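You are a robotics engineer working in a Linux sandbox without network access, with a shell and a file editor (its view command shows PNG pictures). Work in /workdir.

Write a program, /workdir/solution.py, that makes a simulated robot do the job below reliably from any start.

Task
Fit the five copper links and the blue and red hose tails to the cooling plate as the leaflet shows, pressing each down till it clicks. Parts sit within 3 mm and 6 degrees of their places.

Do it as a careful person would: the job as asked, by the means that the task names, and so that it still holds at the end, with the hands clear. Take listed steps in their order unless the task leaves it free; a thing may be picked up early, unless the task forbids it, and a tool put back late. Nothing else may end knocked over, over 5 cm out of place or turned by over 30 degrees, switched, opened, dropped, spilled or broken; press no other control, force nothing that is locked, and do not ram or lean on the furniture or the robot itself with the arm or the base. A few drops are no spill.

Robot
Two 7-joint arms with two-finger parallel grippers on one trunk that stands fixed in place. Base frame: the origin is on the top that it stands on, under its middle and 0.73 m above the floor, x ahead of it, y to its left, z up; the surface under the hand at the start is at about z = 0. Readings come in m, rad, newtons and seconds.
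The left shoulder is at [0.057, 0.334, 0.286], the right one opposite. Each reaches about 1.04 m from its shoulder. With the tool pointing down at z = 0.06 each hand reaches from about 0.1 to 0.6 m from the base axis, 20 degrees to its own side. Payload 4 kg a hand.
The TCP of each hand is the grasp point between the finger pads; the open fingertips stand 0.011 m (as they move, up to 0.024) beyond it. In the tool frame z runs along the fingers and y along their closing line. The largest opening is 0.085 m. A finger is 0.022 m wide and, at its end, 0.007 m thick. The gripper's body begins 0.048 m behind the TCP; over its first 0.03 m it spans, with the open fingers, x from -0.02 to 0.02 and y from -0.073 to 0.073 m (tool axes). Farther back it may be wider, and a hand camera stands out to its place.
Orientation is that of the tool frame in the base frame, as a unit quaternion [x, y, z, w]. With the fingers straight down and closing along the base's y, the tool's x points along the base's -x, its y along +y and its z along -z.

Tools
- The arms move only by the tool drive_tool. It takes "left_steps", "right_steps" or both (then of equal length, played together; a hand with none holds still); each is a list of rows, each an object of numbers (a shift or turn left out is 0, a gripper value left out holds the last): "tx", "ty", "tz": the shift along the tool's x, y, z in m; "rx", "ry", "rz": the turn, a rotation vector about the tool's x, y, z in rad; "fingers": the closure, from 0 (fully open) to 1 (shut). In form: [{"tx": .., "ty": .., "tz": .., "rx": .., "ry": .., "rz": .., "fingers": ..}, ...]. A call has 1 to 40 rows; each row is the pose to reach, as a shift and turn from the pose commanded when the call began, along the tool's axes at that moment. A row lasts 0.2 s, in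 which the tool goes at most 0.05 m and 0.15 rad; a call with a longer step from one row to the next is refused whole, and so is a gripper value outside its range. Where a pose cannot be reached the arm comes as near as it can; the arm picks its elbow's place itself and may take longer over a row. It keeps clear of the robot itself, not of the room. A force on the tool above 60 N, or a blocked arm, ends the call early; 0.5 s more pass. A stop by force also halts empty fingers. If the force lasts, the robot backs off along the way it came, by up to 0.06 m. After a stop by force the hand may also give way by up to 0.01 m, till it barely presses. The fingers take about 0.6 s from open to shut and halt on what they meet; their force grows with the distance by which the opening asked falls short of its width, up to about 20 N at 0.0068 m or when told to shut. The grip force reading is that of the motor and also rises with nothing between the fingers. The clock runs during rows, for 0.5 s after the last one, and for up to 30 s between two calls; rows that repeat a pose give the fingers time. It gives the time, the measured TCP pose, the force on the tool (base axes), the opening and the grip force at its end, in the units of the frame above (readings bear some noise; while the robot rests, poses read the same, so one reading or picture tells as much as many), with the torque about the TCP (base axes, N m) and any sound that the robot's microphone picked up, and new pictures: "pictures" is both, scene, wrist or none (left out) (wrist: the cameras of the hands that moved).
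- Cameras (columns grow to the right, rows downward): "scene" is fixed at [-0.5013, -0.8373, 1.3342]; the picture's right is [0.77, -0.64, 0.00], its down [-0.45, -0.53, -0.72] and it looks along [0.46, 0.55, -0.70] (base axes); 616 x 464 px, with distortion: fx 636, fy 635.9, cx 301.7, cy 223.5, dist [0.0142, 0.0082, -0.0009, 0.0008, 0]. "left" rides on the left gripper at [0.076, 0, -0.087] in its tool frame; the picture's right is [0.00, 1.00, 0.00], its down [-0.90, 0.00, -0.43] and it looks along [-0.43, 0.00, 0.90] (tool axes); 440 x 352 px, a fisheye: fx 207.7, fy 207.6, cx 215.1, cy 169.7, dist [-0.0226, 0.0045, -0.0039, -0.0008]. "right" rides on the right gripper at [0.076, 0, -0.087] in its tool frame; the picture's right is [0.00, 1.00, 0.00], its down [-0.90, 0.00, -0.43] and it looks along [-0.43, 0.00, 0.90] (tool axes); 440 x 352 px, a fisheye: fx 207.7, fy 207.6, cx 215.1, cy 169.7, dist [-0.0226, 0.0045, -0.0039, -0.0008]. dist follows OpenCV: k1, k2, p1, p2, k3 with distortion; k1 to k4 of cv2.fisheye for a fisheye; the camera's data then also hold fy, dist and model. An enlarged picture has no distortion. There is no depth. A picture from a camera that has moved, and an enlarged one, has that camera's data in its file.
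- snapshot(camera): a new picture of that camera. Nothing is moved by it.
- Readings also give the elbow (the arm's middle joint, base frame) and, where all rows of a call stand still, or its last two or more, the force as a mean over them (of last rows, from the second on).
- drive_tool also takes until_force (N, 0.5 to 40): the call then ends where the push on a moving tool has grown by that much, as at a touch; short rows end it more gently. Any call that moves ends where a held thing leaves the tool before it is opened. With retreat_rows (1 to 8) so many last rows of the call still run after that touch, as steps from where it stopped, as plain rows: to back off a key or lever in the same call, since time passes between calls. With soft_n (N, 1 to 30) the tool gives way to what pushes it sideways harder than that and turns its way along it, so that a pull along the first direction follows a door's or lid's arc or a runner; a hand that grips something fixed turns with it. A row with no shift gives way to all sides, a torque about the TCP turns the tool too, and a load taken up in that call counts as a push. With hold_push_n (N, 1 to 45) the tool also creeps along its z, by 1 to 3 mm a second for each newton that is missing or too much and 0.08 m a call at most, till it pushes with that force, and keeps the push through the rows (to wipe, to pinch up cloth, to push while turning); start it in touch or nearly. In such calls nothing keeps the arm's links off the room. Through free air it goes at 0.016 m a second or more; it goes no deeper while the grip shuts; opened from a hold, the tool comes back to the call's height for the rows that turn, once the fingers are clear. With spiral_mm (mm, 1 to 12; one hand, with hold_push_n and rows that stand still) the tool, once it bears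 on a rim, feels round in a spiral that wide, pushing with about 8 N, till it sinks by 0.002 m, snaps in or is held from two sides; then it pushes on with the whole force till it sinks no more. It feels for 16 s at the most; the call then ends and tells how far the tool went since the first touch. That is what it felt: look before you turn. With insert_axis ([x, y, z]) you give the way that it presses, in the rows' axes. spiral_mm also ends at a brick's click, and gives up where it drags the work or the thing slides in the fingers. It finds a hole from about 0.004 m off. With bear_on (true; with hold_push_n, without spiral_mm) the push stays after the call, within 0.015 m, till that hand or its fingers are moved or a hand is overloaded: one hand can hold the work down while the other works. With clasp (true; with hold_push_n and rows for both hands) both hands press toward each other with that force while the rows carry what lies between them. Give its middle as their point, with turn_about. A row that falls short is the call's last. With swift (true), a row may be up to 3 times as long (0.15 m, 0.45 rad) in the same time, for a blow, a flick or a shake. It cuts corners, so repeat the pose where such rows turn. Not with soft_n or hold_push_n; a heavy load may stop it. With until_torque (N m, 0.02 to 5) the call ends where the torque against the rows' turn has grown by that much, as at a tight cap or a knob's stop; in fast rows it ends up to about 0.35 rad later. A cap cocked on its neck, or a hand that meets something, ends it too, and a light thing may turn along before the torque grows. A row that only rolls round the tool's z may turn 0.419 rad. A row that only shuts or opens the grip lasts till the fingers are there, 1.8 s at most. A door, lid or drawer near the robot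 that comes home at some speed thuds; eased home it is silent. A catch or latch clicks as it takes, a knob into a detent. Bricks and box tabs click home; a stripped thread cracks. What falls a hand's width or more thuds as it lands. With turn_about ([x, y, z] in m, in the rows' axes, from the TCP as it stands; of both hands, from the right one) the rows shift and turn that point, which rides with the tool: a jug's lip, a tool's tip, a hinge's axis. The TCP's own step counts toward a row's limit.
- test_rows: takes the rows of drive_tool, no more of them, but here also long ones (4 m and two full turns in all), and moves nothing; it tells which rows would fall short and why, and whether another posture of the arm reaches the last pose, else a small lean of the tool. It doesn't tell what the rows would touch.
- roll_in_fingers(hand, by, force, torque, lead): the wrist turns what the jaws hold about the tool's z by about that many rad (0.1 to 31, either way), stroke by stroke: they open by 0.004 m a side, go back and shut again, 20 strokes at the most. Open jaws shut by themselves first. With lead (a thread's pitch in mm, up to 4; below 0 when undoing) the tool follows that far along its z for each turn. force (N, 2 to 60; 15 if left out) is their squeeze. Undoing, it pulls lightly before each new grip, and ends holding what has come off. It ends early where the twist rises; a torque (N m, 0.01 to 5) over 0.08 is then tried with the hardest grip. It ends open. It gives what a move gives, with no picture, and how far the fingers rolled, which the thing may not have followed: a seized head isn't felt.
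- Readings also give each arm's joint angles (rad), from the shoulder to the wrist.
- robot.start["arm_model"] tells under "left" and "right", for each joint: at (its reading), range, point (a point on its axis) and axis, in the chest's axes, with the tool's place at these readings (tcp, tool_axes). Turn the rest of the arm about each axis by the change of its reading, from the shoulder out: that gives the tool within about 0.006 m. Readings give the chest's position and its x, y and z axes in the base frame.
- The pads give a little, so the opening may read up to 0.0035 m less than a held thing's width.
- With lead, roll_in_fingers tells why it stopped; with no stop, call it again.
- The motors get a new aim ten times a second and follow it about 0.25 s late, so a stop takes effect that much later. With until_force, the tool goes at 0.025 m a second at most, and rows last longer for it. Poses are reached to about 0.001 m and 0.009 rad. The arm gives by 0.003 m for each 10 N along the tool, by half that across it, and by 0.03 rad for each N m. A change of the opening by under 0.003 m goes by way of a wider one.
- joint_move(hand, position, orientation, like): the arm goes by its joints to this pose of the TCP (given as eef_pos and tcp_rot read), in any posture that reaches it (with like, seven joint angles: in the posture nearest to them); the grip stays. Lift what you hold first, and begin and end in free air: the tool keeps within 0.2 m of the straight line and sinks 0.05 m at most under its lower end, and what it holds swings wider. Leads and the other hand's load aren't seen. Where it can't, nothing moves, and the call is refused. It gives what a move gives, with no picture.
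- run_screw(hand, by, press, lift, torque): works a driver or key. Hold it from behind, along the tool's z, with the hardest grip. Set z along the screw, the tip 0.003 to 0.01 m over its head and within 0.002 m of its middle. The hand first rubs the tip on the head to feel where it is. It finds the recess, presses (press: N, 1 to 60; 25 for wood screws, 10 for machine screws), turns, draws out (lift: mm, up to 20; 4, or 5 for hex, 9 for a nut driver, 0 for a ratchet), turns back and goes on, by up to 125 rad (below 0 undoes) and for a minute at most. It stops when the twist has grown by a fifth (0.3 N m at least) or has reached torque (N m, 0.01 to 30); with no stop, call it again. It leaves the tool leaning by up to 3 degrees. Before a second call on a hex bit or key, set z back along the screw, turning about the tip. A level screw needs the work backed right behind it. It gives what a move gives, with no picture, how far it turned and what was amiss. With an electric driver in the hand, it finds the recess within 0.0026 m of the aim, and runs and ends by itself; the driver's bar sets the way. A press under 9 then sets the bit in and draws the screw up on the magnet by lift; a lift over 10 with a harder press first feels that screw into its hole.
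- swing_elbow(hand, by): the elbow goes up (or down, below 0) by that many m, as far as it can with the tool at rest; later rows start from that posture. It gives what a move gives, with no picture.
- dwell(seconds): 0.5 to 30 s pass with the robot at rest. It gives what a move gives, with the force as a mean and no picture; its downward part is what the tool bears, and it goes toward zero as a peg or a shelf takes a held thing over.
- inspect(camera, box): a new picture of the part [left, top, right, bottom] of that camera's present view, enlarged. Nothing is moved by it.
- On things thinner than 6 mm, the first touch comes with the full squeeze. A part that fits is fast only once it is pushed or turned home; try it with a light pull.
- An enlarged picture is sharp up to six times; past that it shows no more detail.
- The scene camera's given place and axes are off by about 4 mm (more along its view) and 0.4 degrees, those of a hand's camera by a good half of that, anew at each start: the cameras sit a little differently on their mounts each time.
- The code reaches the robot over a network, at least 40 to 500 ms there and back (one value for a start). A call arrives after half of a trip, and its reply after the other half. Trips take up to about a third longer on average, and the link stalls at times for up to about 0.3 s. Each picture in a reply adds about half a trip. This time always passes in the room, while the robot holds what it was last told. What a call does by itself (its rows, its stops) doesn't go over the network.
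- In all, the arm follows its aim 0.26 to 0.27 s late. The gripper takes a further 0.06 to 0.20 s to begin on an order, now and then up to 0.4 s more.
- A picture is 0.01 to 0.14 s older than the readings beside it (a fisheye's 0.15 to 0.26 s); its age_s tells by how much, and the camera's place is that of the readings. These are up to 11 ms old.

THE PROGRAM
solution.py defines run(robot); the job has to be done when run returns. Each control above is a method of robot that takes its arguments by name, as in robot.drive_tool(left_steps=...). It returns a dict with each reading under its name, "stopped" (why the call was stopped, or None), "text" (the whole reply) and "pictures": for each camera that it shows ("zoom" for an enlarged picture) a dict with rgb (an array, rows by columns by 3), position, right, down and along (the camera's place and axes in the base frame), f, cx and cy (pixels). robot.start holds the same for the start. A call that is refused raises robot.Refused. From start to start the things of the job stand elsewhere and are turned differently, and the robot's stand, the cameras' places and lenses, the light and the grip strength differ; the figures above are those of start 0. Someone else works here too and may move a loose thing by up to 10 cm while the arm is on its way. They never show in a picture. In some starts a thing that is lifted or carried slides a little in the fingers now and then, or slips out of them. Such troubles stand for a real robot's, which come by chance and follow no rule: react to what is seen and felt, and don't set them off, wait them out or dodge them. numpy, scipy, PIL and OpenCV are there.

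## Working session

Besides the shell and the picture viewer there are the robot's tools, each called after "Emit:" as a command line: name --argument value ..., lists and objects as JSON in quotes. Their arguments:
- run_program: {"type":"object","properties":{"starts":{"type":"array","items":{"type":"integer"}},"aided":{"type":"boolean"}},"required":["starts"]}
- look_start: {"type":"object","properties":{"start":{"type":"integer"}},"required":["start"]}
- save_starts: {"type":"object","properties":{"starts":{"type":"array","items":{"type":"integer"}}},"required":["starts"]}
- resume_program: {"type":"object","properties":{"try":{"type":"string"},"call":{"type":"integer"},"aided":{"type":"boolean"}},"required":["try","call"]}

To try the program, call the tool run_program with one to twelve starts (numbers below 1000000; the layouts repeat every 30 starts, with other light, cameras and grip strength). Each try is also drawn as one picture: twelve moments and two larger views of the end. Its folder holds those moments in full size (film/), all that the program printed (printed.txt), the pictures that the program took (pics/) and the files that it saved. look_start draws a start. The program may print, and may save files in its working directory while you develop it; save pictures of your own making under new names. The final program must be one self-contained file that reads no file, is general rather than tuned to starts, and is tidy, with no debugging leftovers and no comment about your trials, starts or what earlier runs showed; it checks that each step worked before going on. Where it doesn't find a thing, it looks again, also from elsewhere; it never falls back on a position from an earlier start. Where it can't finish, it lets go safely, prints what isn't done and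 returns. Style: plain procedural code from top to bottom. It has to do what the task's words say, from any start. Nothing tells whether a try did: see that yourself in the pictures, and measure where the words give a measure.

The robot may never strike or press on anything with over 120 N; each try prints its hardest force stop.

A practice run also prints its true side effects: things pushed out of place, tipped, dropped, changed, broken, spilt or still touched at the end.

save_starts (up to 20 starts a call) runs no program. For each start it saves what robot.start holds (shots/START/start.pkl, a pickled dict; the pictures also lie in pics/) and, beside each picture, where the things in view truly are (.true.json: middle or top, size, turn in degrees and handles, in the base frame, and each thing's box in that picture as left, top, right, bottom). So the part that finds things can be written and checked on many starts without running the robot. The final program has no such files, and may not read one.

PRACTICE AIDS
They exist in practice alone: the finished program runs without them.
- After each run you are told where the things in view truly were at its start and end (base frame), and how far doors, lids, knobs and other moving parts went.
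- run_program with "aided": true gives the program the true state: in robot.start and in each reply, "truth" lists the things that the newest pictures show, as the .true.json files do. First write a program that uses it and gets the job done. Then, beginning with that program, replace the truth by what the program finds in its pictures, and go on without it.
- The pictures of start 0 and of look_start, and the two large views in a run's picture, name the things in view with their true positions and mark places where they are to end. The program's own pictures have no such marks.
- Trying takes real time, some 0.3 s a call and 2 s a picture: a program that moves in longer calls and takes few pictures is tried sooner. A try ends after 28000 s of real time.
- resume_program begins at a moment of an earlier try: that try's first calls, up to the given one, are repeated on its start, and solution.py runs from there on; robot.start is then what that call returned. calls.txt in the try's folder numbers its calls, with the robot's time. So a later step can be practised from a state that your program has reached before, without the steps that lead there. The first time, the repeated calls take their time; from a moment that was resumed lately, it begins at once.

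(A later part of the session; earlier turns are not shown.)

Emit:
run_program --starts '[230,231,232,233,234,235,236,237,238,239]' --aided false

```text
start 230: the program ran to its end; ended at 853 s after 369 calls; force stops 0; side effects: none; picture: runs/032_start230/film.png
truly, at the start (base frame, m): copper link middle [0.439, 0.114, 0.042], turned 128.0 degrees; copper link middle [0.188, 0.299, 0.03], turned -78.0 degrees; copper link middle [0.288, 0.312, 0.042], turned -3.0 degrees; copper link middle [0.423, -0.331, 0.042], turned 120.0 degrees; copper link middle [0.255, -0.292, 0.042], turned 18.0 degrees; blue hose tail middle [0.503, -0.235, 0.026], turned -106.0 degrees; red hose tail middle [0.165, -0.209, 0.026], turned -121.0 degrees; leaflet middle [0.587, 0.041, 0.133], turned -90.0 degrees; blue t-shirt middle [0.605, -0.392, 0.044]; cooling plate middle [0.313, 0.005, 0.042], turned -90.0 degrees; cooling kit board middle [0.343, 0.005, 0.018], turned -90.0 degrees
truly, at the end (base frame, m): copper link middle [0.279, 0.097, 0.084], turned 90.0 degrees; copper link middle [0.279, -0.087, 0.084], turned -90.0 degrees; copper link middle [0.347, -0.041, 0.084], turned -90.0 degrees; copper link middle [0.347, 0.051, 0.084], turned -90.0 degrees; copper link middle [0.279, 0.005, 0.084], turned 90.0 degrees; blue hose tail middle [0.347, 0.12, 0.081], turned -108.0 degrees; red hose tail middle [0.347, -0.11, 0.081], turned 162.0 degrees; orange polishing cloth middle [0.566, 0.451, 0.021]; blue t-shirt middle [0.605, -0.392, 0.044]; leaflet middle [0.587, 0.041, 0.133], turned -90.0 degrees; cooling plate middle [0.313, 0.005, 0.042], turned -90.0 degrees; cooling kit board middle [0.343, 0.005, 0.018], turned -90.0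 degrees
A part slipped out of the left hand; looking for it.
A part slipped out of the right hand; looking for it.
A part slipped out of the right hand; looking for it.
A part slipped out of the right hand; looking for it.
All seven parts are home.

start 231: the program ran to its end; ended at 511 s after 206 calls; force stops 0; side effects: none; picture: runs/032_start231/film.png
truly, at the start (base frame, m): copper link middle [0.209, -0.007, 0.037], turned 114.0 degrees; copper link middle [0.302, 0.172, 0.042], turned -77.0 degrees; copper link middle [0.435, 0.19, 0.042], turned 38.0 degrees; copper link middle [0.232, -0.368, 0.042], turned -11.0 degrees; copper link middle [0.417, -0.134, 0.042], turned 142.0 degrees; blue hose tail middle [0.448, -0.415, 0.038], turned -23.0 degrees; red hose tail middle [0.434, -0.25, 0.038], turned -139.0 degrees; leaflet middle [0.605, -0.1, 0.133], turned -95.0 degrees; blue t-shirt middle [0.605, -0.492, 0.044]; cooling kit board middle [0.343, -0.095, 0.018], turned -90.0 degrees; cooling plate middle [0.313, -0.095, 0.042], turned -90.0 degrees; orange polishing cloth middle [0.566, 0.351, 0.021]
truly, at the end (base frame, m): copper link middle [0.279, -0.187, 0.084], turned -90.0 degrees; copper link middle [0.347, -0.049, 0.084], turned -90.0 degrees; copper link middle [0.279, -0.003, 0.084], turned -90.0 degrees; copper link middle [0.279, -0.095, 0.084], turned 90.0 degrees; copper link middle [0.347, -0.141, 0.084], turned -90.0 degrees; blue hose tail middle [0.347, 0.02, 0.081], turned -66.0 degrees; red hose tail middle [0.347, -0.21, 0.081], turned 146.0 degrees; orange polishing cloth middle [0.566, 0.351, 0.021]; blue t-shirt middle [0.605, -0.492, 0.044]; cooling plate middle [0.313, -0.095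, 0.042], turned -90.0 degrees; cooling kit board middle [0.343, -0.095, 0.018], turned -90.0 degrees
All seven parts are home.

start 232: the program ran to its end; ended at 492 s after 232 calls; force stops 0; side effects: none; picture: runs/032_start232/film.png
truly, at the start (base frame, m): copper link middle [0.438, 0.148, 0.042], turned 138.0 degrees; copper link middle [0.443, 0.238, 0.042], turned 105.0 degrees; copper link middle [0.255, 0.293, 0.042], turned 10.0 degrees; copper link middle [0.168, 0.092, 0.03], turned -50.0 degrees; copper link middle [0.318, -0.278, 0.042], turned 61.0 degrees; blue hose tail middle [0.34, -0.18, 0.038], turned 60.0 degrees; red hose tail middle [0.448, -0.167, 0.038], turned -179.0 degrees; leaflet middle [0.604, -0.021, 0.133], turned -88.0 degrees; cooling plate middle [0.313, 0.005, 0.042], turned -90.0 degrees; cooling kit board middle [0.343, 0.005, 0.018], turned -90.0 degrees; orange polishing cloth middle [0.566, 0.451, 0.021]; blue t-shirt middle [0.605, -0.392, 0.044]
truly, at the end (base frame, m): copper link middle [0.347, -0.041, 0.084], turned 90.0 degrees; copper link middle [0.347, 0.051, 0.084], turned 90.0 degrees; copper link middle [0.279, -0.087, 0.084], turned -90.0 degrees; copper link middle [0.279, 0.005, 0.084], turned -90.0 degrees; copper link middle [0.279, 0.097, 0.084], turned 90.0 degrees; blue hose tail middle [0.347, 0.12, 0.081], turned 68.0 degrees; red hose tail middle [0.347, -0.11, 0.081], turned 103.0 degrees; orange polishing cloth middle [0.566, 0.451, 0.021]; blue t-shirt middle [0.605, -0.392, 0.044]; cooling plate middle [0.313, 0.005, 0.042], turned -90.0 degrees; leaflet middle [0.604, -0.021, 0.133], turned -88.0 degrees; cooling kit board middle [0.343, 0.005,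 0.018], turned -90.0 degrees
A part slipped out of the left hand; looking for it.
All seven parts are home.

start 233: the program ran to its end; ended at 730 s after 336 calls; force stops 0; side effects: none; picture: runs/032_start233/film.png
truly, at the start (base frame, m): copper link middle [0.209, 0.111, 0.037], turned -114.0 degrees; copper link middle [0.438, 0.148, 0.042], turned 111.0 degrees; copper link middle [0.292, 0.252, 0.042], turned -18.0 degrees; copper link middle [0.171, -0.17, 0.03], turned -6.0 degrees; copper link middle [0.184, -0.216, 0.036], turned 9.0 degrees; blue hose tail middle [0.228, -0.06, 0.038], turned 89.0 degrees; red hose tail middle [0.453, 0.038, 0.038], turned -41.0 degrees; orange polishing cloth middle [0.566, 0.451, 0.021]; leaflet middle [0.609, 0.082, 0.133], turned -93.0 degrees; cooling plate middle [0.313, 0.005, 0.042], turned -90.0 degrees; cooling kit board middle [0.343, 0.005, 0.018], turned -90.0 degrees; blue t-shirt middle [0.605, -0.392, 0.044]
truly, at the end (base frame, m): copper link middle [0.347, -0.041, 0.084], turned -90.0 degrees; copper link middle [0.347, 0.051, 0.084], turned 90.0 degrees; copper link middle [0.279, 0.097, 0.084], turned -90.0 degrees; copper link middle [0.279, 0.005, 0.084], turned -90.0 degrees; copper link middle [0.279, -0.087, 0.084], turned 90.0 degrees; blue hose tail middle [0.347, 0.12, 0.081], turned 150.0 degrees; red hose tail middle [0.347, -0.11, 0.081], turned 34.0 degrees; orange polishing cloth middle [0.566, 0.451, 0.021]; blue t-shirt middle [0.605, -0.392, 0.044]; leaflet middle [0.609, 0.082, 0.133], turned -93.0 degrees; cooling plate middle [0.313, 0.005, 0.042], turned -90.0 degrees; cooling kit board middle [0.343, 0.005, 0.018], turned -90.0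 degrees
A part slipped out of the left hand; looking for it.
All seven parts are home.

start 234: the program ran to its end; ended at 504 s after 203 calls; force stops 0; side effects: none; picture: runs/032_start234/film.png
truly, at the start (base frame, m): copper link middle [0.215, 0.276, 0.042], turned 92.0 degrees; copper link middle [0.375, 0.299, 0.042], turned 0.0 degrees; copper link middle [0.432, 0.13, 0.042], turned 127.0 degrees; copper link middle [0.178, -0.27, 0.03], turned -48.0 degrees; copper link middle [0.421, -0.293, 0.042], turned -64.0 degrees; blue hose tail middle [0.426, 0.027, 0.038], turned -105.0 degrees; red hose tail middle [0.214, -0.075, 0.038], turned -85.0 degrees; leaflet middle [0.622, 0.008, 0.133], turned -88.0 degrees; cooling plate middle [0.313, 0.005, 0.042], turned -90.0 degrees; cooling kit board middle [0.343, 0.005, 0.018], turned -90.0 degrees; blue t-shirt middle [0.605, -0.392, 0.044]; orange polishing cloth middle [0.566, 0.451, 0.021]; display kit board middle [0.543, -0.13, 0.768], turned -90.0 degrees
truly, at the end (base frame, m): copper link middle [0.279, 0.005, 0.084], turned 90.0 degrees; copper link middle [0.347, -0.041, 0.084], turned -90.0 degrees; copper link middle [0.347, 0.051, 0.084], turned 90.0 degrees; copper link middle [0.279, -0.087, 0.084], turned -90.0 degrees; copper link middle [0.279, 0.097, 0.084], turned 90.0 degrees; blue hose tail middle [0.347, 0.12, 0.081], turned 165.0 degrees; red hose tail middle [0.347, -0.11, 0.081], turned -176.0 degrees; orange polishing cloth middle [0.566, 0.451, 0.021]; blue t-shirt middle [0.605, -0.392, 0.044]; cooling plate middle [0.313, 0.005, 0.042], turned -90.0 degrees; cooling kit board middle [0.343, 0.005, 0.018], turned -90.0 degrees
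All seven parts are home.

start 235: the program ran to its end; ended at 409 s after 196 calls; force stops 0; side effects: none; picture: runs/032_start235/film.png
truly, at the start (base frame, m): copper link middle [0.138, 0.132, 0.03], turned 87.0 degrees; copper link middle [0.301, 0.182, 0.042], turned -110.0 degrees; copper link middle [0.395, 0.212, 0.042], turned 67.0 degrees; copper link middle [0.387, -0.228, 0.042], turned 114.0 degrees; copper link middle [0.171, -0.154, 0.042], turned 71.0 degrees; blue hose tail middle [0.13, -0.237, 0.026], turned 0.0 degrees; red hose tail middle [0.378, -0.134, 0.038], turned 59.0 degrees; orange polishing cloth middle [0.516, 0.401, 0.021]; leaflet middle [0.557, -0.06, 0.133], turned -95.0 degrees; blue t-shirt middle [0.555, -0.442, 0.044]; cooling kit board middle [0.293, -0.045, 0.018], turned -90.0 degrees; cooling plate middle [0.263, -0.045, 0.042], turned -90.0 degrees
truly, at the end (base frame, m): copper link middle [0.229, -0.045, 0.084], turned 90.0 degrees; copper link middle [0.297, 0.001, 0.084], turned -90.0 degrees; copper link middle [0.297, -0.091, 0.084], turned -90.0 degrees; copper link middle [0.229, 0.047, 0.084], turned -90.0 degrees; copper link middle [0.229, -0.137, 0.084], turned 90.0 degrees; blue hose tail middle [0.297, 0.07, 0.081], turned -76.0 degrees; red hose tail middle [0.297, -0.16, 0.081], turned -12.0 degrees; orange polishing cloth middle [0.516, 0.401, 0.021]; blue t-shirt middle [0.555, -0.442, 0.044]; cooling plate middle [0.263, -0.045, 0.042], turned -90.0 degrees; cooling kit board middle [0.293, -0.045, 0.018], turned -90.0 degrees
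All seven parts are home.

start 236: the program ran to its end; ended at 597 s after 232 calls; force stops 0; side effects: none; picture: runs/032_start236/film.png
truly, at the start (base frame, m): copper link middle [0.191, 0.22, 0.037], turned -170.0 degrees; copper link middle [0.386, 0.331, 0.042], turned 7.0 degrees; copper link middle [0.474, 0.25, 0.037], turned 151.0 degrees; copper link middle [0.223, -0.018, 0.042], turned -84.0 degrees; copper link middle [0.403, 0.062, 0.042], turned 87.0 degrees; blue hose tail middle [0.286, -0.29, 0.038], turned -127.0 degrees; red hose tail middle [0.173, -0.222, 0.009], turned 94.0 degrees; leaflet middle [0.631, 0.067, 0.133], turned -89.0 degrees; orange polishing cloth middle [0.566, 0.451, 0.021]; cooling plate middle [0.313, 0.005, 0.042], turned -90.0 degrees; cooling kit board middle [0.343, 0.005, 0.018], turned -90.0 degrees
truly, at the end (base frame, m): copper link middle [0.279, -0.087, 0.084], turned -90.0 degrees; copper link middle [0.347, 0.051, 0.084], turned -90.0 degrees; copper link middle [0.279, 0.005, 0.084], turned 90.0 degrees; copper link middle [0.347, -0.041, 0.084], turned -90.0 degrees; copper link middle [0.279, 0.097, 0.084], turned 90.0 degrees; blue hose tail middle [0.347, 0.12, 0.081], turned 157.0 degrees; red hose tail middle [0.347, -0.11, 0.081], turned 85.0 degrees; orange polishing cloth middle [0.566, 0.451, 0.021]; blue t-shirt middle [0.605, -0.392, 0.044]; leaflet middle [0.631, 0.067, 0.133], turned -89.0 degrees; cooling plate middle [0.313, 0.005, 0.042], turned -90.0 degrees; cooling kit board middle [0.343, 0.005, 0.018], turned -90.0 degrees
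All seven parts are home.

start 237: the program ran to its end; ended at 554 s after 236 calls; force stops 0; side effects: none; picture: runs/032_start237/film.png
truly, at the start (base frame, m): copper link middle [0.17, 0.19, 0.03], turned -171.0 degrees; copper link middle [0.169, 0.296, 0.009], turned -103.0 degrees; copper link middle [0.43, 0.228, 0.042], turned 48.0 degrees; copper link middle [0.179, 0.024, 0.035], turned 9.0 degrees; copper link middle [0.442, -0.04, 0.042], turned -87.0 degrees; blue hose tail middle [0.351, -0.297, 0.038], turned 36.0 degrees; red hose tail middle [0.3, -0.295, 0.038], turned 13.0 degrees; leaflet middle [0.599, -0.033, 0.133], turned -88.0 degrees; cooling plate middle [0.313, 0.005, 0.042], turned -90.0 degrees; cooling kit board middle [0.343, 0.005, 0.018], turned -90.0 degrees; orange polishing cloth middle [0.566, 0.451, 0.021]; blue t-shirt middle [0.605, -0.392, 0.044]
truly, at the end (base frame, m): copper link middle [0.279, 0.005, 0.084], turned 89.0 degrees; copper link middle [0.279, -0.087, 0.084], turned 90.0 degrees; copper link middle [0.279, 0.097, 0.084], turned -90.0 degrees; copper link middle [0.347, -0.041, 0.084], turned 90.0 degrees; copper link middle [0.347, 0.051, 0.084], turned -90.0 degrees; blue hose tail middle [0.347, 0.12, 0.081], turned 30.0 degrees; red hose tail middle [0.347, -0.11, 0.081], turned -46.0 degrees; orange polishing cloth middle [0.566, 0.451, 0.021]; blue t-shirt middle [0.605, -0.392, 0.044]; leaflet middle [0.599, -0.033, 0.133], turned -88.0 degrees; cooling plate middle [0.313, 0.005, 0.042], turned -90.0 degrees; cooling kit board middle [0.343, 0.005, 0.018], turned -90.0 degrees
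All seven parts are home.

start 238: the program ran to its end; ended at 688 s after 320 calls; force stops 0; side effects: none; picture: runs/032_start238/film.png
truly, at the start (base frame, m): copper link middle [0.239, 0.209, 0.042], turned 131.0 degrees; copper link middle [0.227, -0.168, 0.042], turned -84.0 degrees; copper link middle [0.167, 0.09, 0.009], turned -31.0 degrees; copper link middle [0.218, -0.348, 0.037], turned 18.0 degrees; copper link middle [0.439, -0.228, 0.042], turned -134.0 degrees; blue hose tail middle [0.173, -0.307, 0.009], turned -108.0 degrees; red hose tail middle [0.163, -0.272, 0.026], turned 75.0 degrees; leaflet middle [0.594, -0.114, 0.133], turned -88.0 degrees; cooling plate middle [0.313, -0.095, 0.042], turned -90.0 degrees; cooling kit board middle [0.343, -0.095, 0.018], turned -90.0 degrees; orange polishing cloth middle [0.566, 0.351, 0.021]; blue t-shirt middle [0.605, -0.492, 0.044]
truly, at the end (base frame, m): copper link middle [0.347, -0.141, 0.084], turned 90.0 degrees; copper link middle [0.279, -0.095, 0.084], turned -90.0 degrees; copper link middle [0.279, -0.187, 0.084], turned -90.0 degrees; copper link middle [0.279, -0.003, 0.084], turned 90.0 degrees; copper link middle [0.347, -0.049, 0.084], turned -90.0 degrees; blue hose tail middle [0.347, 0.02, 0.081], turned -56.0 degrees; red hose tail middle [0.347, -0.21, 0.081], turned -33.0 degrees; orange polishing cloth middle [0.566, 0.351, 0.021]; blue t-shirt middle [0.605, -0.492, 0.044]; cooling plate middle [0.313, -0.095, 0.042], turned -90.0 degrees; leaflet middle [0.594, -0.114, 0.133], turned -88.0 degrees; cooling kit board middle [0.343, -0.095, 0.018], turned -90.0 degrees
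All seven parts are home.

start 239: the program ran to its end; ended at 804 s after 347 calls; force stops 0; side effects: none; picture: runs/032_start239/film.png
truly, at the start (base frame, m): copper link middle [0.158, 0.051, 0.009], turned -117.0 degrees; copper link middle [0.414, -0.01, 0.042], turned 68.0 degrees; copper link middle [0.223, 0.277, 0.042], turned -49.0 degrees; copper link middle [0.163, -0.096, 0.03], turned -12.0 degrees; copper link middle [0.418, -0.311, 0.042], turned 119.0 degrees; blue hose tail middle [0.216, -0.153, 0.038], turned -142.0 degrees; red hose tail middle [0.303, -0.314, 0.038], turned -88.0 degrees; cooling plate middle [0.313, 0.005, 0.042], turned -90.0 degrees; blue t-shirt middle [0.605, -0.392, 0.044]; cooling kit board middle [0.343, 0.005, 0.018], turned -90.0 degrees; leaflet middle [0.605, -0.037, 0.133], turned -91.0 degrees; display kit board middle [0.543, -0.13, 0.768], turned -90.0 degrees
truly, at the end (base frame, m): copper link middle [0.279, -0.087, 0.084], turned -90.0 degrees; copper link middle [0.347, 0.051, 0.084], turned 90.0 degrees; copper link middle [0.279, 0.005, 0.084], turned -90.0 degrees; copper link middle [0.279, 0.097, 0.084], turned -90.0 degrees; copper link middle [0.347, -0.041, 0.084], turned -90.0 degrees; blue hose tail middle [0.347, 0.12, 0.081], turned -11.0 degrees; red hose tail middle [0.347, -0.11, 0.081], turned -134.0 degrees; orange polishing cloth middle [0.566, 0.451, 0.021]; blue t-shirt middle [0.605, -0.392, 0.044]; leaflet middle [0.605, -0.037, 0.133], turned -91.0 degrees; cooling plate middle [0.313, 0.005, 0.042], turned -90.0 degrees; cooling kit board middle [0.343, 0.005, 0.018], turned -90.0 degrees
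A part slipped out of the left hand; looking for it.
A part slipped out of the right hand; looking for it.
All seven parts are home.
```

View /workdir/runs/032_start230/film.png

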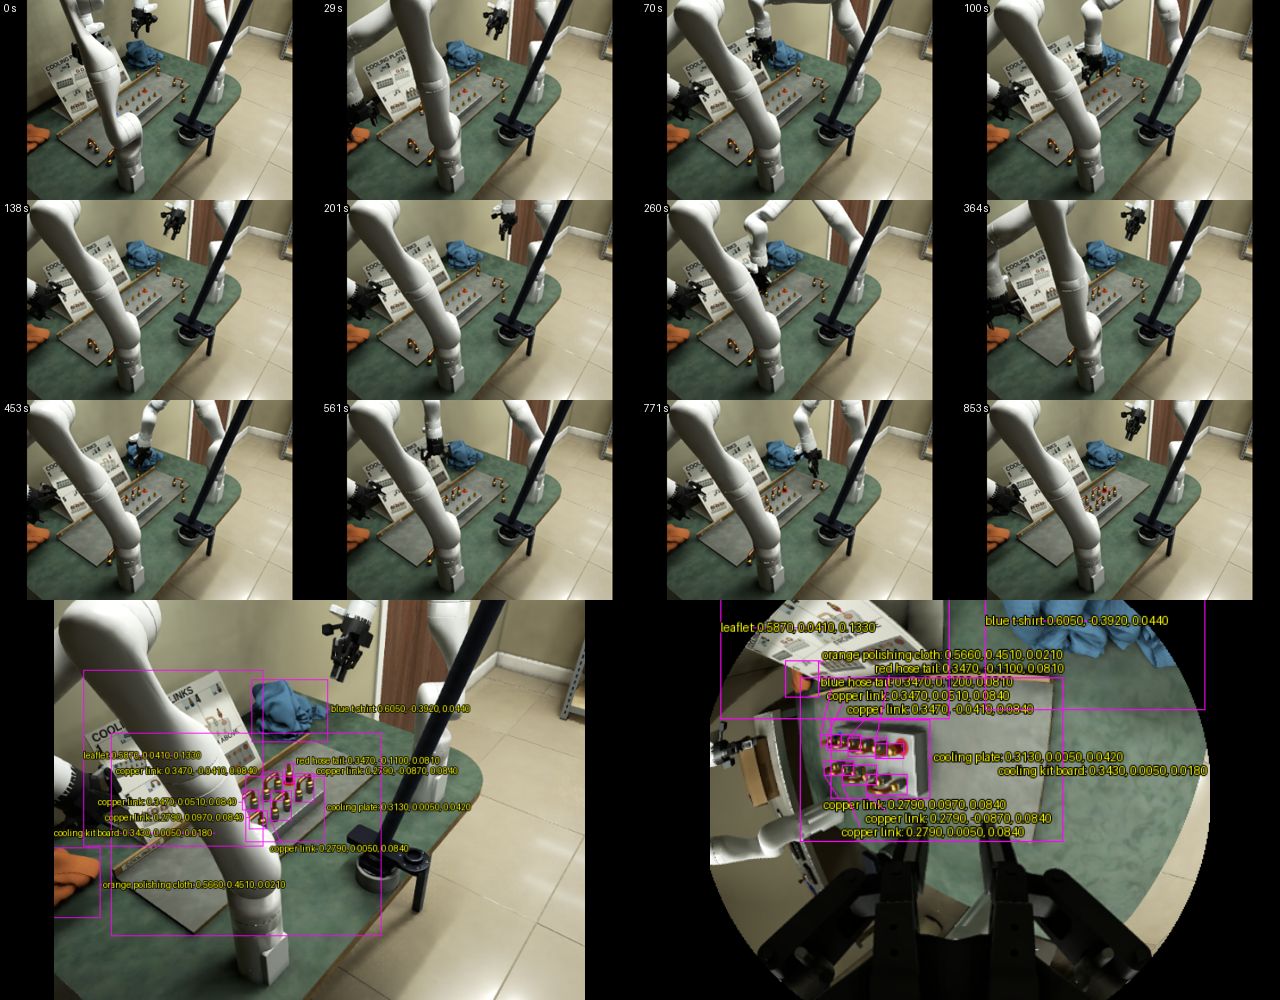

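```bash
cd /workdir; cmp solution.py solution_final_v9.py
```

```text
(no output)
```

Emit:
run_program --starts '[240,241,242,243,244,245,246,247,248,249]' --aided false

```text
start 240: the program ran to its end; ended at 507 s after 242 calls; force stops 0; side effects: none; picture: runs/033_start240/film.png
truly, at the start (base frame, m): copper link middle [0.437, 0.36, 0.042], turned -131.0 degrees; copper link middle [0.18, 0.03, 0.03], turned -49.0 degrees; copper link middle [0.238, 0.372, 0.042], turned -124.0 degrees; copper link middle [0.469, -0.183, 0.037], turned 1.0 degrees; copper link middle [0.16, -0.137, 0.009], turned 101.0 degrees; blue hose tail middle [0.441, -0.086, 0.038], turned -20.0 degrees; red hose tail middle [0.421, -0.291, 0.038], turned 38.0 degrees; leaflet middle [0.597, 0.131, 0.133], turned -91.0 degrees; blue t-shirt middle [0.605, -0.342, 0.044]; cooling kit board middle [0.343, 0.055, 0.018], turned -90.0 degrees; cooling plate middle [0.313, 0.055, 0.042], turned -90.0 degrees
truly, at the end (base frame, m): copper link middle [0.347, 0.009, 0.084], turned 90.0 degrees; copper link middle [0.347, 0.101, 0.084], turned -90.0 degrees; copper link middle [0.279, 0.055, 0.084], turned 90.0 degrees; copper link middle [0.279, 0.147, 0.084], turned 90.0 degrees; copper link middle [0.279, -0.037, 0.084], turned 90.0 degrees; blue hose tail middle [0.347, 0.17, 0.081], turned 86.0 degrees; red hose tail middle [0.347, -0.06, 0.081], turned -7.0 degrees; orange polishing cloth middle [0.566, 0.501, 0.021]; blue t-shirt middle [0.605, -0.342, 0.044]; leaflet middle [0.597, 0.131, 0.133], turned -91.0 degrees; cooling plate middle [0.313, 0.055, 0.042], turned -90.0 degrees; cooling kit board middle [0.343, 0.055, 0.018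], turned -90.0 degrees
All seven parts are home.

start 241: the program ran to its end; ended at 587 s after 251 calls; force stops 0; side effects: none; picture: runs/033_start241/film.png
truly, at the start (base frame, m): copper link middle [0.329, 0.316, 0.042], turned -92.0 degrees; copper link middle [0.173, 0.304, 0.009], turned -168.0 degrees; copper link middle [0.425, 0.312, 0.042], turned -97.0 degrees; copper link middle [0.204, 0.064, 0.037], turned 117.0 degrees; copper link middle [0.425, -0.319, 0.042], turned 158.0 degrees; blue hose tail middle [0.194, -0.207, 0.026], turned 50.0 degrees; red hose tail middle [0.425, -0.007, 0.038], turned 20.0 degrees; leaflet middle [0.611, -0.048, 0.133], turned -85.0 degrees; cooling plate middle [0.313, 0.005, 0.042], turned -90.0 degrees; cooling kit board middle [0.343, 0.005, 0.018], turned -90.0 degrees; orange polishing cloth middle [0.566, 0.451, 0.021]; blue t-shirt middle [0.605, -0.392, 0.044]
truly, at the end (base frame, m): copper link middle [0.347, -0.041, 0.084], turned -90.0 degrees; copper link middle [0.279, -0.087, 0.084], turned -90.0 degrees; copper link middle [0.279, 0.097, 0.084], turned 90.0 degrees; copper link middle [0.279, 0.005, 0.084], turned 89.0 degrees; copper link middle [0.347, 0.051, 0.084], turned -90.0 degrees; blue hose tail middle [0.347, 0.12, 0.081], turned -56.0 degrees; red hose tail middle [0.347, -0.11, 0.081], turned -86.0 degrees; orange polishing cloth middle [0.566, 0.451, 0.021]; blue t-shirt middle [0.605, -0.392, 0.044]; leaflet middle [0.611, -0.048, 0.133], turned -85.0 degrees; cooling plate middle [0.313, 0.005, 0.042], turned -90.0 degrees; cooling kit board middle [0.343, 0.005, 0.018], turned -90.0 degrees
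All seven parts are home.

start 242: the program ran to its end; ended at 753 s after 323 calls; force stops 0; side effects: none; picture: runs/033_start242/film.png
truly, at the start (base frame, m): copper link middle [0.197, 0.184, 0.037], turned 175.0 degrees; copper link middle [0.246, 0.289, 0.042], turned 180.0 degrees; copper link middle [0.386, 0.187, 0.042], turned 152.0 degrees; copper link middle [0.453, -0.198, 0.042], turned 91.0 degrees; copper link middle [0.186, -0.127, 0.03], turned 48.0 degrees; blue hose tail middle [0.407, -0.003, 0.038], turned 2.0 degrees; red hose tail middle [0.423, -0.139, 0.038], turned -86.0 degrees; cooling plate middle [0.313, 0.005, 0.042], turned -90.0 degrees; cooling kit board middle [0.343, 0.005, 0.018], turned -90.0 degrees; leaflet middle [0.608, 0.064, 0.133], turned -94.0 degrees; blue t-shirt middle [0.605, -0.392, 0.044]; orange polishing cloth middle [0.566, 0.451, 0.021]
truly, at the end (base frame, m): copper link middle [0.279, -0.087, 0.084], turned -90.0 degrees; copper link middle [0.279, 0.005, 0.084], turned 90.0 degrees; copper link middle [0.347, -0.041, 0.084], turned 90.0 degrees; copper link middle [0.347, 0.051, 0.084], turned 90.0 degrees; copper link middle [0.279, 0.097, 0.084], turned 90.0 degrees; blue hose tail middle [0.347, 0.12, 0.081], turned 61.0 degrees; red hose tail middle [0.347, -0.11, 0.081], turned -176.0 degrees; orange polishing cloth middle [0.566, 0.451, 0.021]; blue t-shirt middle [0.605, -0.392, 0.044]; leaflet middle [0.608, 0.064, 0.133], turned -94.0 degrees; cooling plate middle [0.313, 0.005, 0.042], turned -90.0 degrees; cooling kit board middle [0.343, 0.005, 0.018], turned -90.0 degrees
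A part slipped out of the left hand; looking for it.
A part slipped out of the left hand; looking for it.
All seven parts are home.

start 243: the program ran to its end; ended at 523 s after 235 calls; force stops 0; side effects: none; picture: runs/033_start243/film.png
truly, at the start (base frame, m): copper link middle [0.435, 0.095, 0.042], turned 150.0 degrees; copper link middle [0.477, 0.24, 0.037], turned -10.0 degrees; copper link middle [0.183, 0.218, 0.03], turned 57.0 degrees; copper link middle [0.205, -0.345, 0.037], turned 148.0 degrees; copper link middle [0.421, -0.354, 0.042], turned -164.0 degrees; blue hose tail middle [0.444, -0.237, 0.038], turned -172.0 degrees; red hose tail middle [0.182, -0.221, 0.026], turned 24.0 degrees; blue t-shirt middle [0.605, -0.442, 0.044]; leaflet middle [0.606, -0.077, 0.133], turned -89.0 degrees; cooling plate middle [0.313, -0.045, 0.042], turned -90.0 degrees; cooling kit board middle [0.343, -0.045, 0.018], turned -90.0 degrees
truly, at the end (base frame, m): copper link middle [0.347, 0.001, 0.084], turned 90.0 degrees; copper link middle [0.279, -0.045, 0.084], turned -90.0 degrees; copper link middle [0.279, 0.047, 0.084], turned 90.0 degrees; copper link middle [0.279, -0.137, 0.084], turned 90.0 degrees; copper link middle [0.347, -0.091, 0.084], turned -89.0 degrees; blue hose tail middle [0.347, 0.07, 0.081], turned 175.0 degrees; red hose tail middle [0.347, -0.16, 0.081], turned -21.0 degrees; orange polishing cloth middle [0.566, 0.401, 0.021]; blue t-shirt middle [0.605, -0.442, 0.044]; cooling plate middle [0.313, -0.045, 0.042], turned -90.0 degrees; leaflet middle [0.606, -0.077, 0.133], turned -89.0 degrees; cooling kit board middle [0.343, -0.045, 0.018], turned -90.0 degrees
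All seven parts are home.

start 244: the program ran to its end; ended at 610 s after 277 calls; force stops 0; side effects: none; picture: runs/033_start244/film.png
truly, at the start (base frame, m): copper link middle [0.401, 0.256, 0.042], turned -146.0 degrees; copper link middle [0.42, 0.056, 0.042], turned 111.0 degrees; copper link middle [0.261, 0.315, 0.042], turned 169.0 degrees; copper link middle [0.272, -0.28, 0.042], turned 30.0 degrees; copper link middle [0.201, -0.053, 0.037], turned 42.0 degrees; blue hose tail middle [0.217, -0.194, 0.038], turned -158.0 degrees; red hose tail middle [0.443, -0.266, 0.038], turned 168.0 degrees; leaflet middle [0.623, -0.063, 0.133], turned -88.0 degrees; cooling plate middle [0.313, 0.005, 0.042], turned -90.0 degrees; cooling kit board middle [0.343, 0.005, 0.018], turned -90.0 degrees; blue t-shirt middle [0.605, -0.392, 0.044]; orange polishing cloth middle [0.566, 0.451, 0.021]
truly, at the end (base frame, m): copper link middle [0.347, 0.051, 0.084], turned 90.0 degrees; copper link middle [0.279, -0.087, 0.084], turned 90.0 degrees; copper link middle [0.279, 0.097, 0.084], turned 90.0 degrees; copper link middle [0.279, 0.005, 0.084], turned 90.0 degrees; copper link middle [0.347, -0.041, 0.084], turned 90.0 degrees; blue hose tail middle [0.347, 0.12, 0.081], turned -135.0 degrees; red hose tail middle [0.347, -0.11, 0.081], turned 105.0 degrees; orange polishing cloth middle [0.566, 0.451, 0.021]; blue t-shirt middle [0.605, -0.392, 0.044]; leaflet middle [0.623, -0.063, 0.133], turned -88.0 degrees; cooling plate middle [0.313, 0.005, 0.042], turned -90.0 degrees; cooling kit board middle [0.343, 0.005, 0.018], turned -90.0 degrees
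A part slipped out of the left hand; looking for it.
A part slipped out of the left hand; looking for it.
All seven parts are home.

start 245: the program ran to its end; ended at 450 s after 197 calls; force stops 0; side effects: none; picture: runs/033_start245/film.png
truly, at the start (base frame, m): copper link middle [0.343, 0.146, 0.042], turned 125.0 degrees; copper link middle [0.116, 0.018, 0.03], turned -178.0 degrees; copper link middle [0.195, 0.215, 0.042], turned -2.0 degrees; copper link middle [0.187, -0.368, 0.042], turned 11.0 degrees; copper link middle [0.14, -0.252, 0.03], turned -80.0 degrees; blue hose tail middle [0.258, -0.394, 0.038], turned -20.0 degrees; red hose tail middle [0.276, -0.283, 0.038], turned 153.0 degrees; leaflet middle [0.569, -0.062, 0.133], turned -89.0 degrees; cooling plate middle [0.263, -0.095, 0.042], turned -90.0 degrees; cooling kit board middle [0.293, -0.095, 0.018], turned -90.0 degrees; orange polishing cloth middle [0.516, 0.351, 0.021]; blue t-shirt middle [0.555, -0.492, 0.044]
truly, at the end (base frame, m): copper link middle [0.297, -0.049, 0.084], turned 90.0 degrees; copper link middle [0.297, -0.141, 0.084], turned -90.0 degrees; copper link middle [0.229, -0.003, 0.084], turned -90.0 degrees; copper link middle [0.229, -0.095, 0.084], turned 90.0 degrees; copper link middle [0.229, -0.187, 0.084], turned -90.0 degrees; blue hose tail middle [0.297, 0.02, 0.081], turned -64.0 degrees; red hose tail middle [0.297, -0.21, 0.081], turned 93.0 degrees; orange polishing cloth middle [0.516, 0.351, 0.021]; blue t-shirt middle [0.555, -0.492, 0.044]; cooling plate middle [0.263, -0.095, 0.042], turned -90.0 degrees; cooling kit board middle [0.293, -0.095, 0.018], turned -90.0 degrees; leaflet middle [0.569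, -0.062, 0.133], turned -89.0 degrees
All seven parts are home.

start 246: the program ran to its end; ended at 646 s after 306 calls; force stops 0; side effects: none; picture: runs/033_start246/film.png
truly, at the start (base frame, m): copper link middle [0.405, 0.277, 0.042], turned -31.0 degrees; copper link middle [0.405, -0.097, 0.042], turned -83.0 degrees; copper link middle [0.184, 0.133, 0.036], turned -19.0 degrees; copper link middle [0.388, -0.418, 0.037], turned -77.0 degrees; copper link middle [0.274, -0.357, 0.042], turned -139.0 degrees; blue hose tail middle [0.192, -0.028, 0.026], turned -74.0 degrees; red hose tail middle [0.177, -0.14, 0.009], turned -88.0 degrees; leaflet middle [0.603, -0.091, 0.133], turned -90.0 degrees; cooling plate middle [0.313, -0.045, 0.042], turned -90.0 degrees; cooling kit board middle [0.343, -0.045, 0.018], turned -90.0 degrees; orange polishing cloth middle [0.566, 0.401, 0.021]; blue t-shirt middle [0.605, -0.442, 0.044]
truly, at the end (base frame, m): copper link middle [0.347, 0.001, 0.084], turned -90.0 degrees; copper link middle [0.279, -0.045, 0.084], turned -90.0 degrees; copper link middle [0.279, -0.137, 0.084], turned 90.0 degrees; copper link middle [0.347, -0.091, 0.084], turned 90.0 degrees; copper link middle [0.279, 0.047, 0.084], turned -90.0 degrees; blue hose tail middle [0.347, 0.07, 0.081], turned 60.0 degrees; red hose tail middle [0.347, -0.16, 0.081], turned -53.0 degrees; orange polishing cloth middle [0.566, 0.401, 0.021]; blue t-shirt middle [0.605, -0.442, 0.044]; leaflet middle [0.603, -0.091, 0.133], turned -90.0 degrees; cooling plate middle [0.313, -0.045, 0.042], turned -90.0 degrees; cooling kit board middle [0.343, -0.045, 0.018], turned -90.0 degrees
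A part slipped out of the right hand; looking for it.
A part slipped out of the right hand; looking for it.
All seven parts are home.

start 247: the program ran to its end; ended at 445 s after 208 calls; force stops 0; side effects: none; picture: runs/033_start247/film.png
truly, at the start (base frame, m): copper link middle [0.193, 0.185, 0.037], turned -174.0 degrees; copper link middle [0.185, 0.106, 0.03], turned -44.0 degrees; copper link middle [0.234, 0.358, 0.042], turned 32.0 degrees; copper link middle [0.414, -0.273, 0.042], turned -3.0 degrees; copper link middle [0.309, -0.236, 0.042], turned 99.0 degrees; blue hose tail middle [0.438, -0.179, 0.038], turned 178.0 degrees; red hose tail middle [0.454, -0.084, 0.038], turned -71.0 degrees; leaflet middle [0.609, 0.004, 0.133], turned -92.0 degrees; cooling plate middle [0.313, 0.055, 0.042], turned -90.0 degrees; cooling kit board middle [0.343, 0.055, 0.018], turned -90.0 degrees; orange polishing cloth middle [0.566, 0.501, 0.021]; blue t-shirt middle [0.605, -0.342, 0.044]
truly, at the end (base frame, m): copper link middle [0.279, -0.037, 0.084], turned -90.0 degrees; copper link middle [0.279, 0.147, 0.084], turned -90.0 degrees; copper link middle [0.279, 0.055, 0.084], turned -90.0 degrees; copper link middle [0.347, 0.101, 0.084], turned 90.0 degrees; copper link middle [0.347, 0.009, 0.084], turned 90.0 degrees; blue hose tail middle [0.347, 0.17, 0.081], turned 102.0 degrees; red hose tail middle [0.347, -0.06, 0.081], turned -163.0 degrees; orange polishing cloth middle [0.566, 0.501, 0.021]; blue t-shirt middle [0.605, -0.342, 0.044]; leaflet middle [0.609, 0.004, 0.133], turned -92.0 degrees; cooling plate middle [0.313, 0.055, 0.042], turned -90.0 degrees; cooling kit board middle [0.343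, 0.055, 0.018], turned -90.0 degrees
All seven parts are home.

start 248: the program ran to its end; ended at 475 s after 217 calls; force stops 0; side effects: none; picture: runs/033_start248/film.png
truly, at the start (base frame, m): copper link middle [0.356, 0.268, 0.042], turned 149.0 degrees; copper link middle [0.43, -0.021, 0.042], turned -50.0 degrees; copper link middle [0.452, 0.291, 0.042], turned 98.0 degrees; copper link middle [0.151, -0.239, 0.009], turned -129.0 degrees; copper link middle [0.4, -0.221, 0.042], turned 98.0 degrees; blue hose tail middle [0.288, -0.279, 0.038], turned -54.0 degrees; red hose tail middle [0.394, -0.327, 0.038], turned 70.0 degrees; leaflet middle [0.603, 0.026, 0.133], turned -86.0 degrees; cooling plate middle [0.313, 0.005, 0.042], turned -90.0 degrees; cooling kit board middle [0.343, 0.005, 0.018], turned -90.0 degrees; blue t-shirt middle [0.605, -0.392, 0.044]; orange polishing cloth middle [0.566, 0.451, 0.021]
truly, at the end (base frame, m): copper link middle [0.279, 0.005, 0.084], turned 90.0 degrees; copper link middle [0.347, 0.051, 0.084], turned -90.0 degrees; copper link middle [0.347, -0.041, 0.084], turned 90.0 degrees; copper link middle [0.279, -0.087, 0.084], turned 90.0 degrees; copper link middle [0.279, 0.097, 0.084], turned 90.0 degrees; blue hose tail middle [0.347, 0.12, 0.081], turned -128.0 degrees; red hose tail middle [0.347, -0.11, 0.081], turned 8.0 degrees; orange polishing cloth middle [0.566, 0.451, 0.021]; blue t-shirt middle [0.605, -0.392, 0.044]; cooling plate middle [0.313, 0.005, 0.042], turned -90.0 degrees; cooling kit board middle [0.343, 0.005, 0.018], turned -90.0 degrees
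All seven parts are home.

start 249: the program ran to its end; ended at 696 s after 301 calls; force stops 0; side effects: none; picture: runs/033_start249/film.png
truly, at the start (base frame, m): copper link middle [0.185, -0.016, 0.03], turned 78.0 degrees; copper link middle [0.427, 0.119, 0.042], turned -132.0 degrees; copper link middle [0.423, 0.212, 0.042], turned -50.0 degrees; copper link middle [0.163, -0.244, 0.009], turned -58.0 degrees; copper link middle [0.19, -0.332, 0.036], turned 39.0 degrees; blue hose tail middle [0.453, -0.258, 0.038], turned 33.0 degrees; red hose tail middle [0.377, -0.488, 0.009], turned 19.0 degrees; leaflet middle [0.616, -0.044, 0.133], turned -89.0 degrees; blue t-shirt middle [0.605, -0.492, 0.044]; cooling plate middle [0.313, -0.095, 0.042], turned -90.0 degrees; cooling kit board middle [0.343, -0.095, 0.018], turned -90.0 degrees
truly, at the end (base frame, m): copper link middle [0.347, -0.049, 0.084], turned 90.0 degrees; copper link middle [0.279, -0.003, 0.084], turned 90.0 degrees; copper link middle [0.347, -0.141, 0.084], turned -90.0 degrees; copper link middle [0.279, -0.187, 0.084], turned 90.0 degrees; copper link middle [0.279, -0.095, 0.084], turned 90.0 degrees; blue hose tail middle [0.347, 0.02, 0.081], turned 18.0 degrees; red hose tail middle [0.347, -0.21, 0.081], turned -111.0 degrees; orange polishing cloth middle [0.566, 0.351, 0.021]; blue t-shirt middle [0.605, -0.492, 0.044]; leaflet middle [0.616, -0.044, 0.133], turned -89.0 degrees; cooling plate middle [0.313, -0.095, 0.042], turned -90.0 degrees; cooling kit board middle [0.343, -0.095, 0.018], turned -90.0 degrees
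A part slipped out of the left hand; looking for it.
All seven parts are home.
```

```bash
cd /workdir; cmp solution.py runs/033_start249/solution.py && cmp solution.py runs/032_start230/solution.py && echo identical; grep -c slipped runs/03[23]_*/printed.txt | grep -v ':0'; cat runs/03[23]_*/printed.txt | sort | uniq -c
```

```text
identical
runs/032_start230/printed.txt:4
runs/032_start232/printed.txt:1
runs/032_start233/printed.txt:1
runs/032_start239/printed.txt:2
runs/033_start242/printed.txt:2
runs/033_start244/printed.txt:2
runs/033_start246/printed.txt:2
runs/033_start249/printed.txt:1
      9 A part slipped out of the left hand; looking for it.
      6 A part slipped out of the right hand; looking for it.
     20 All seven parts are home.
```

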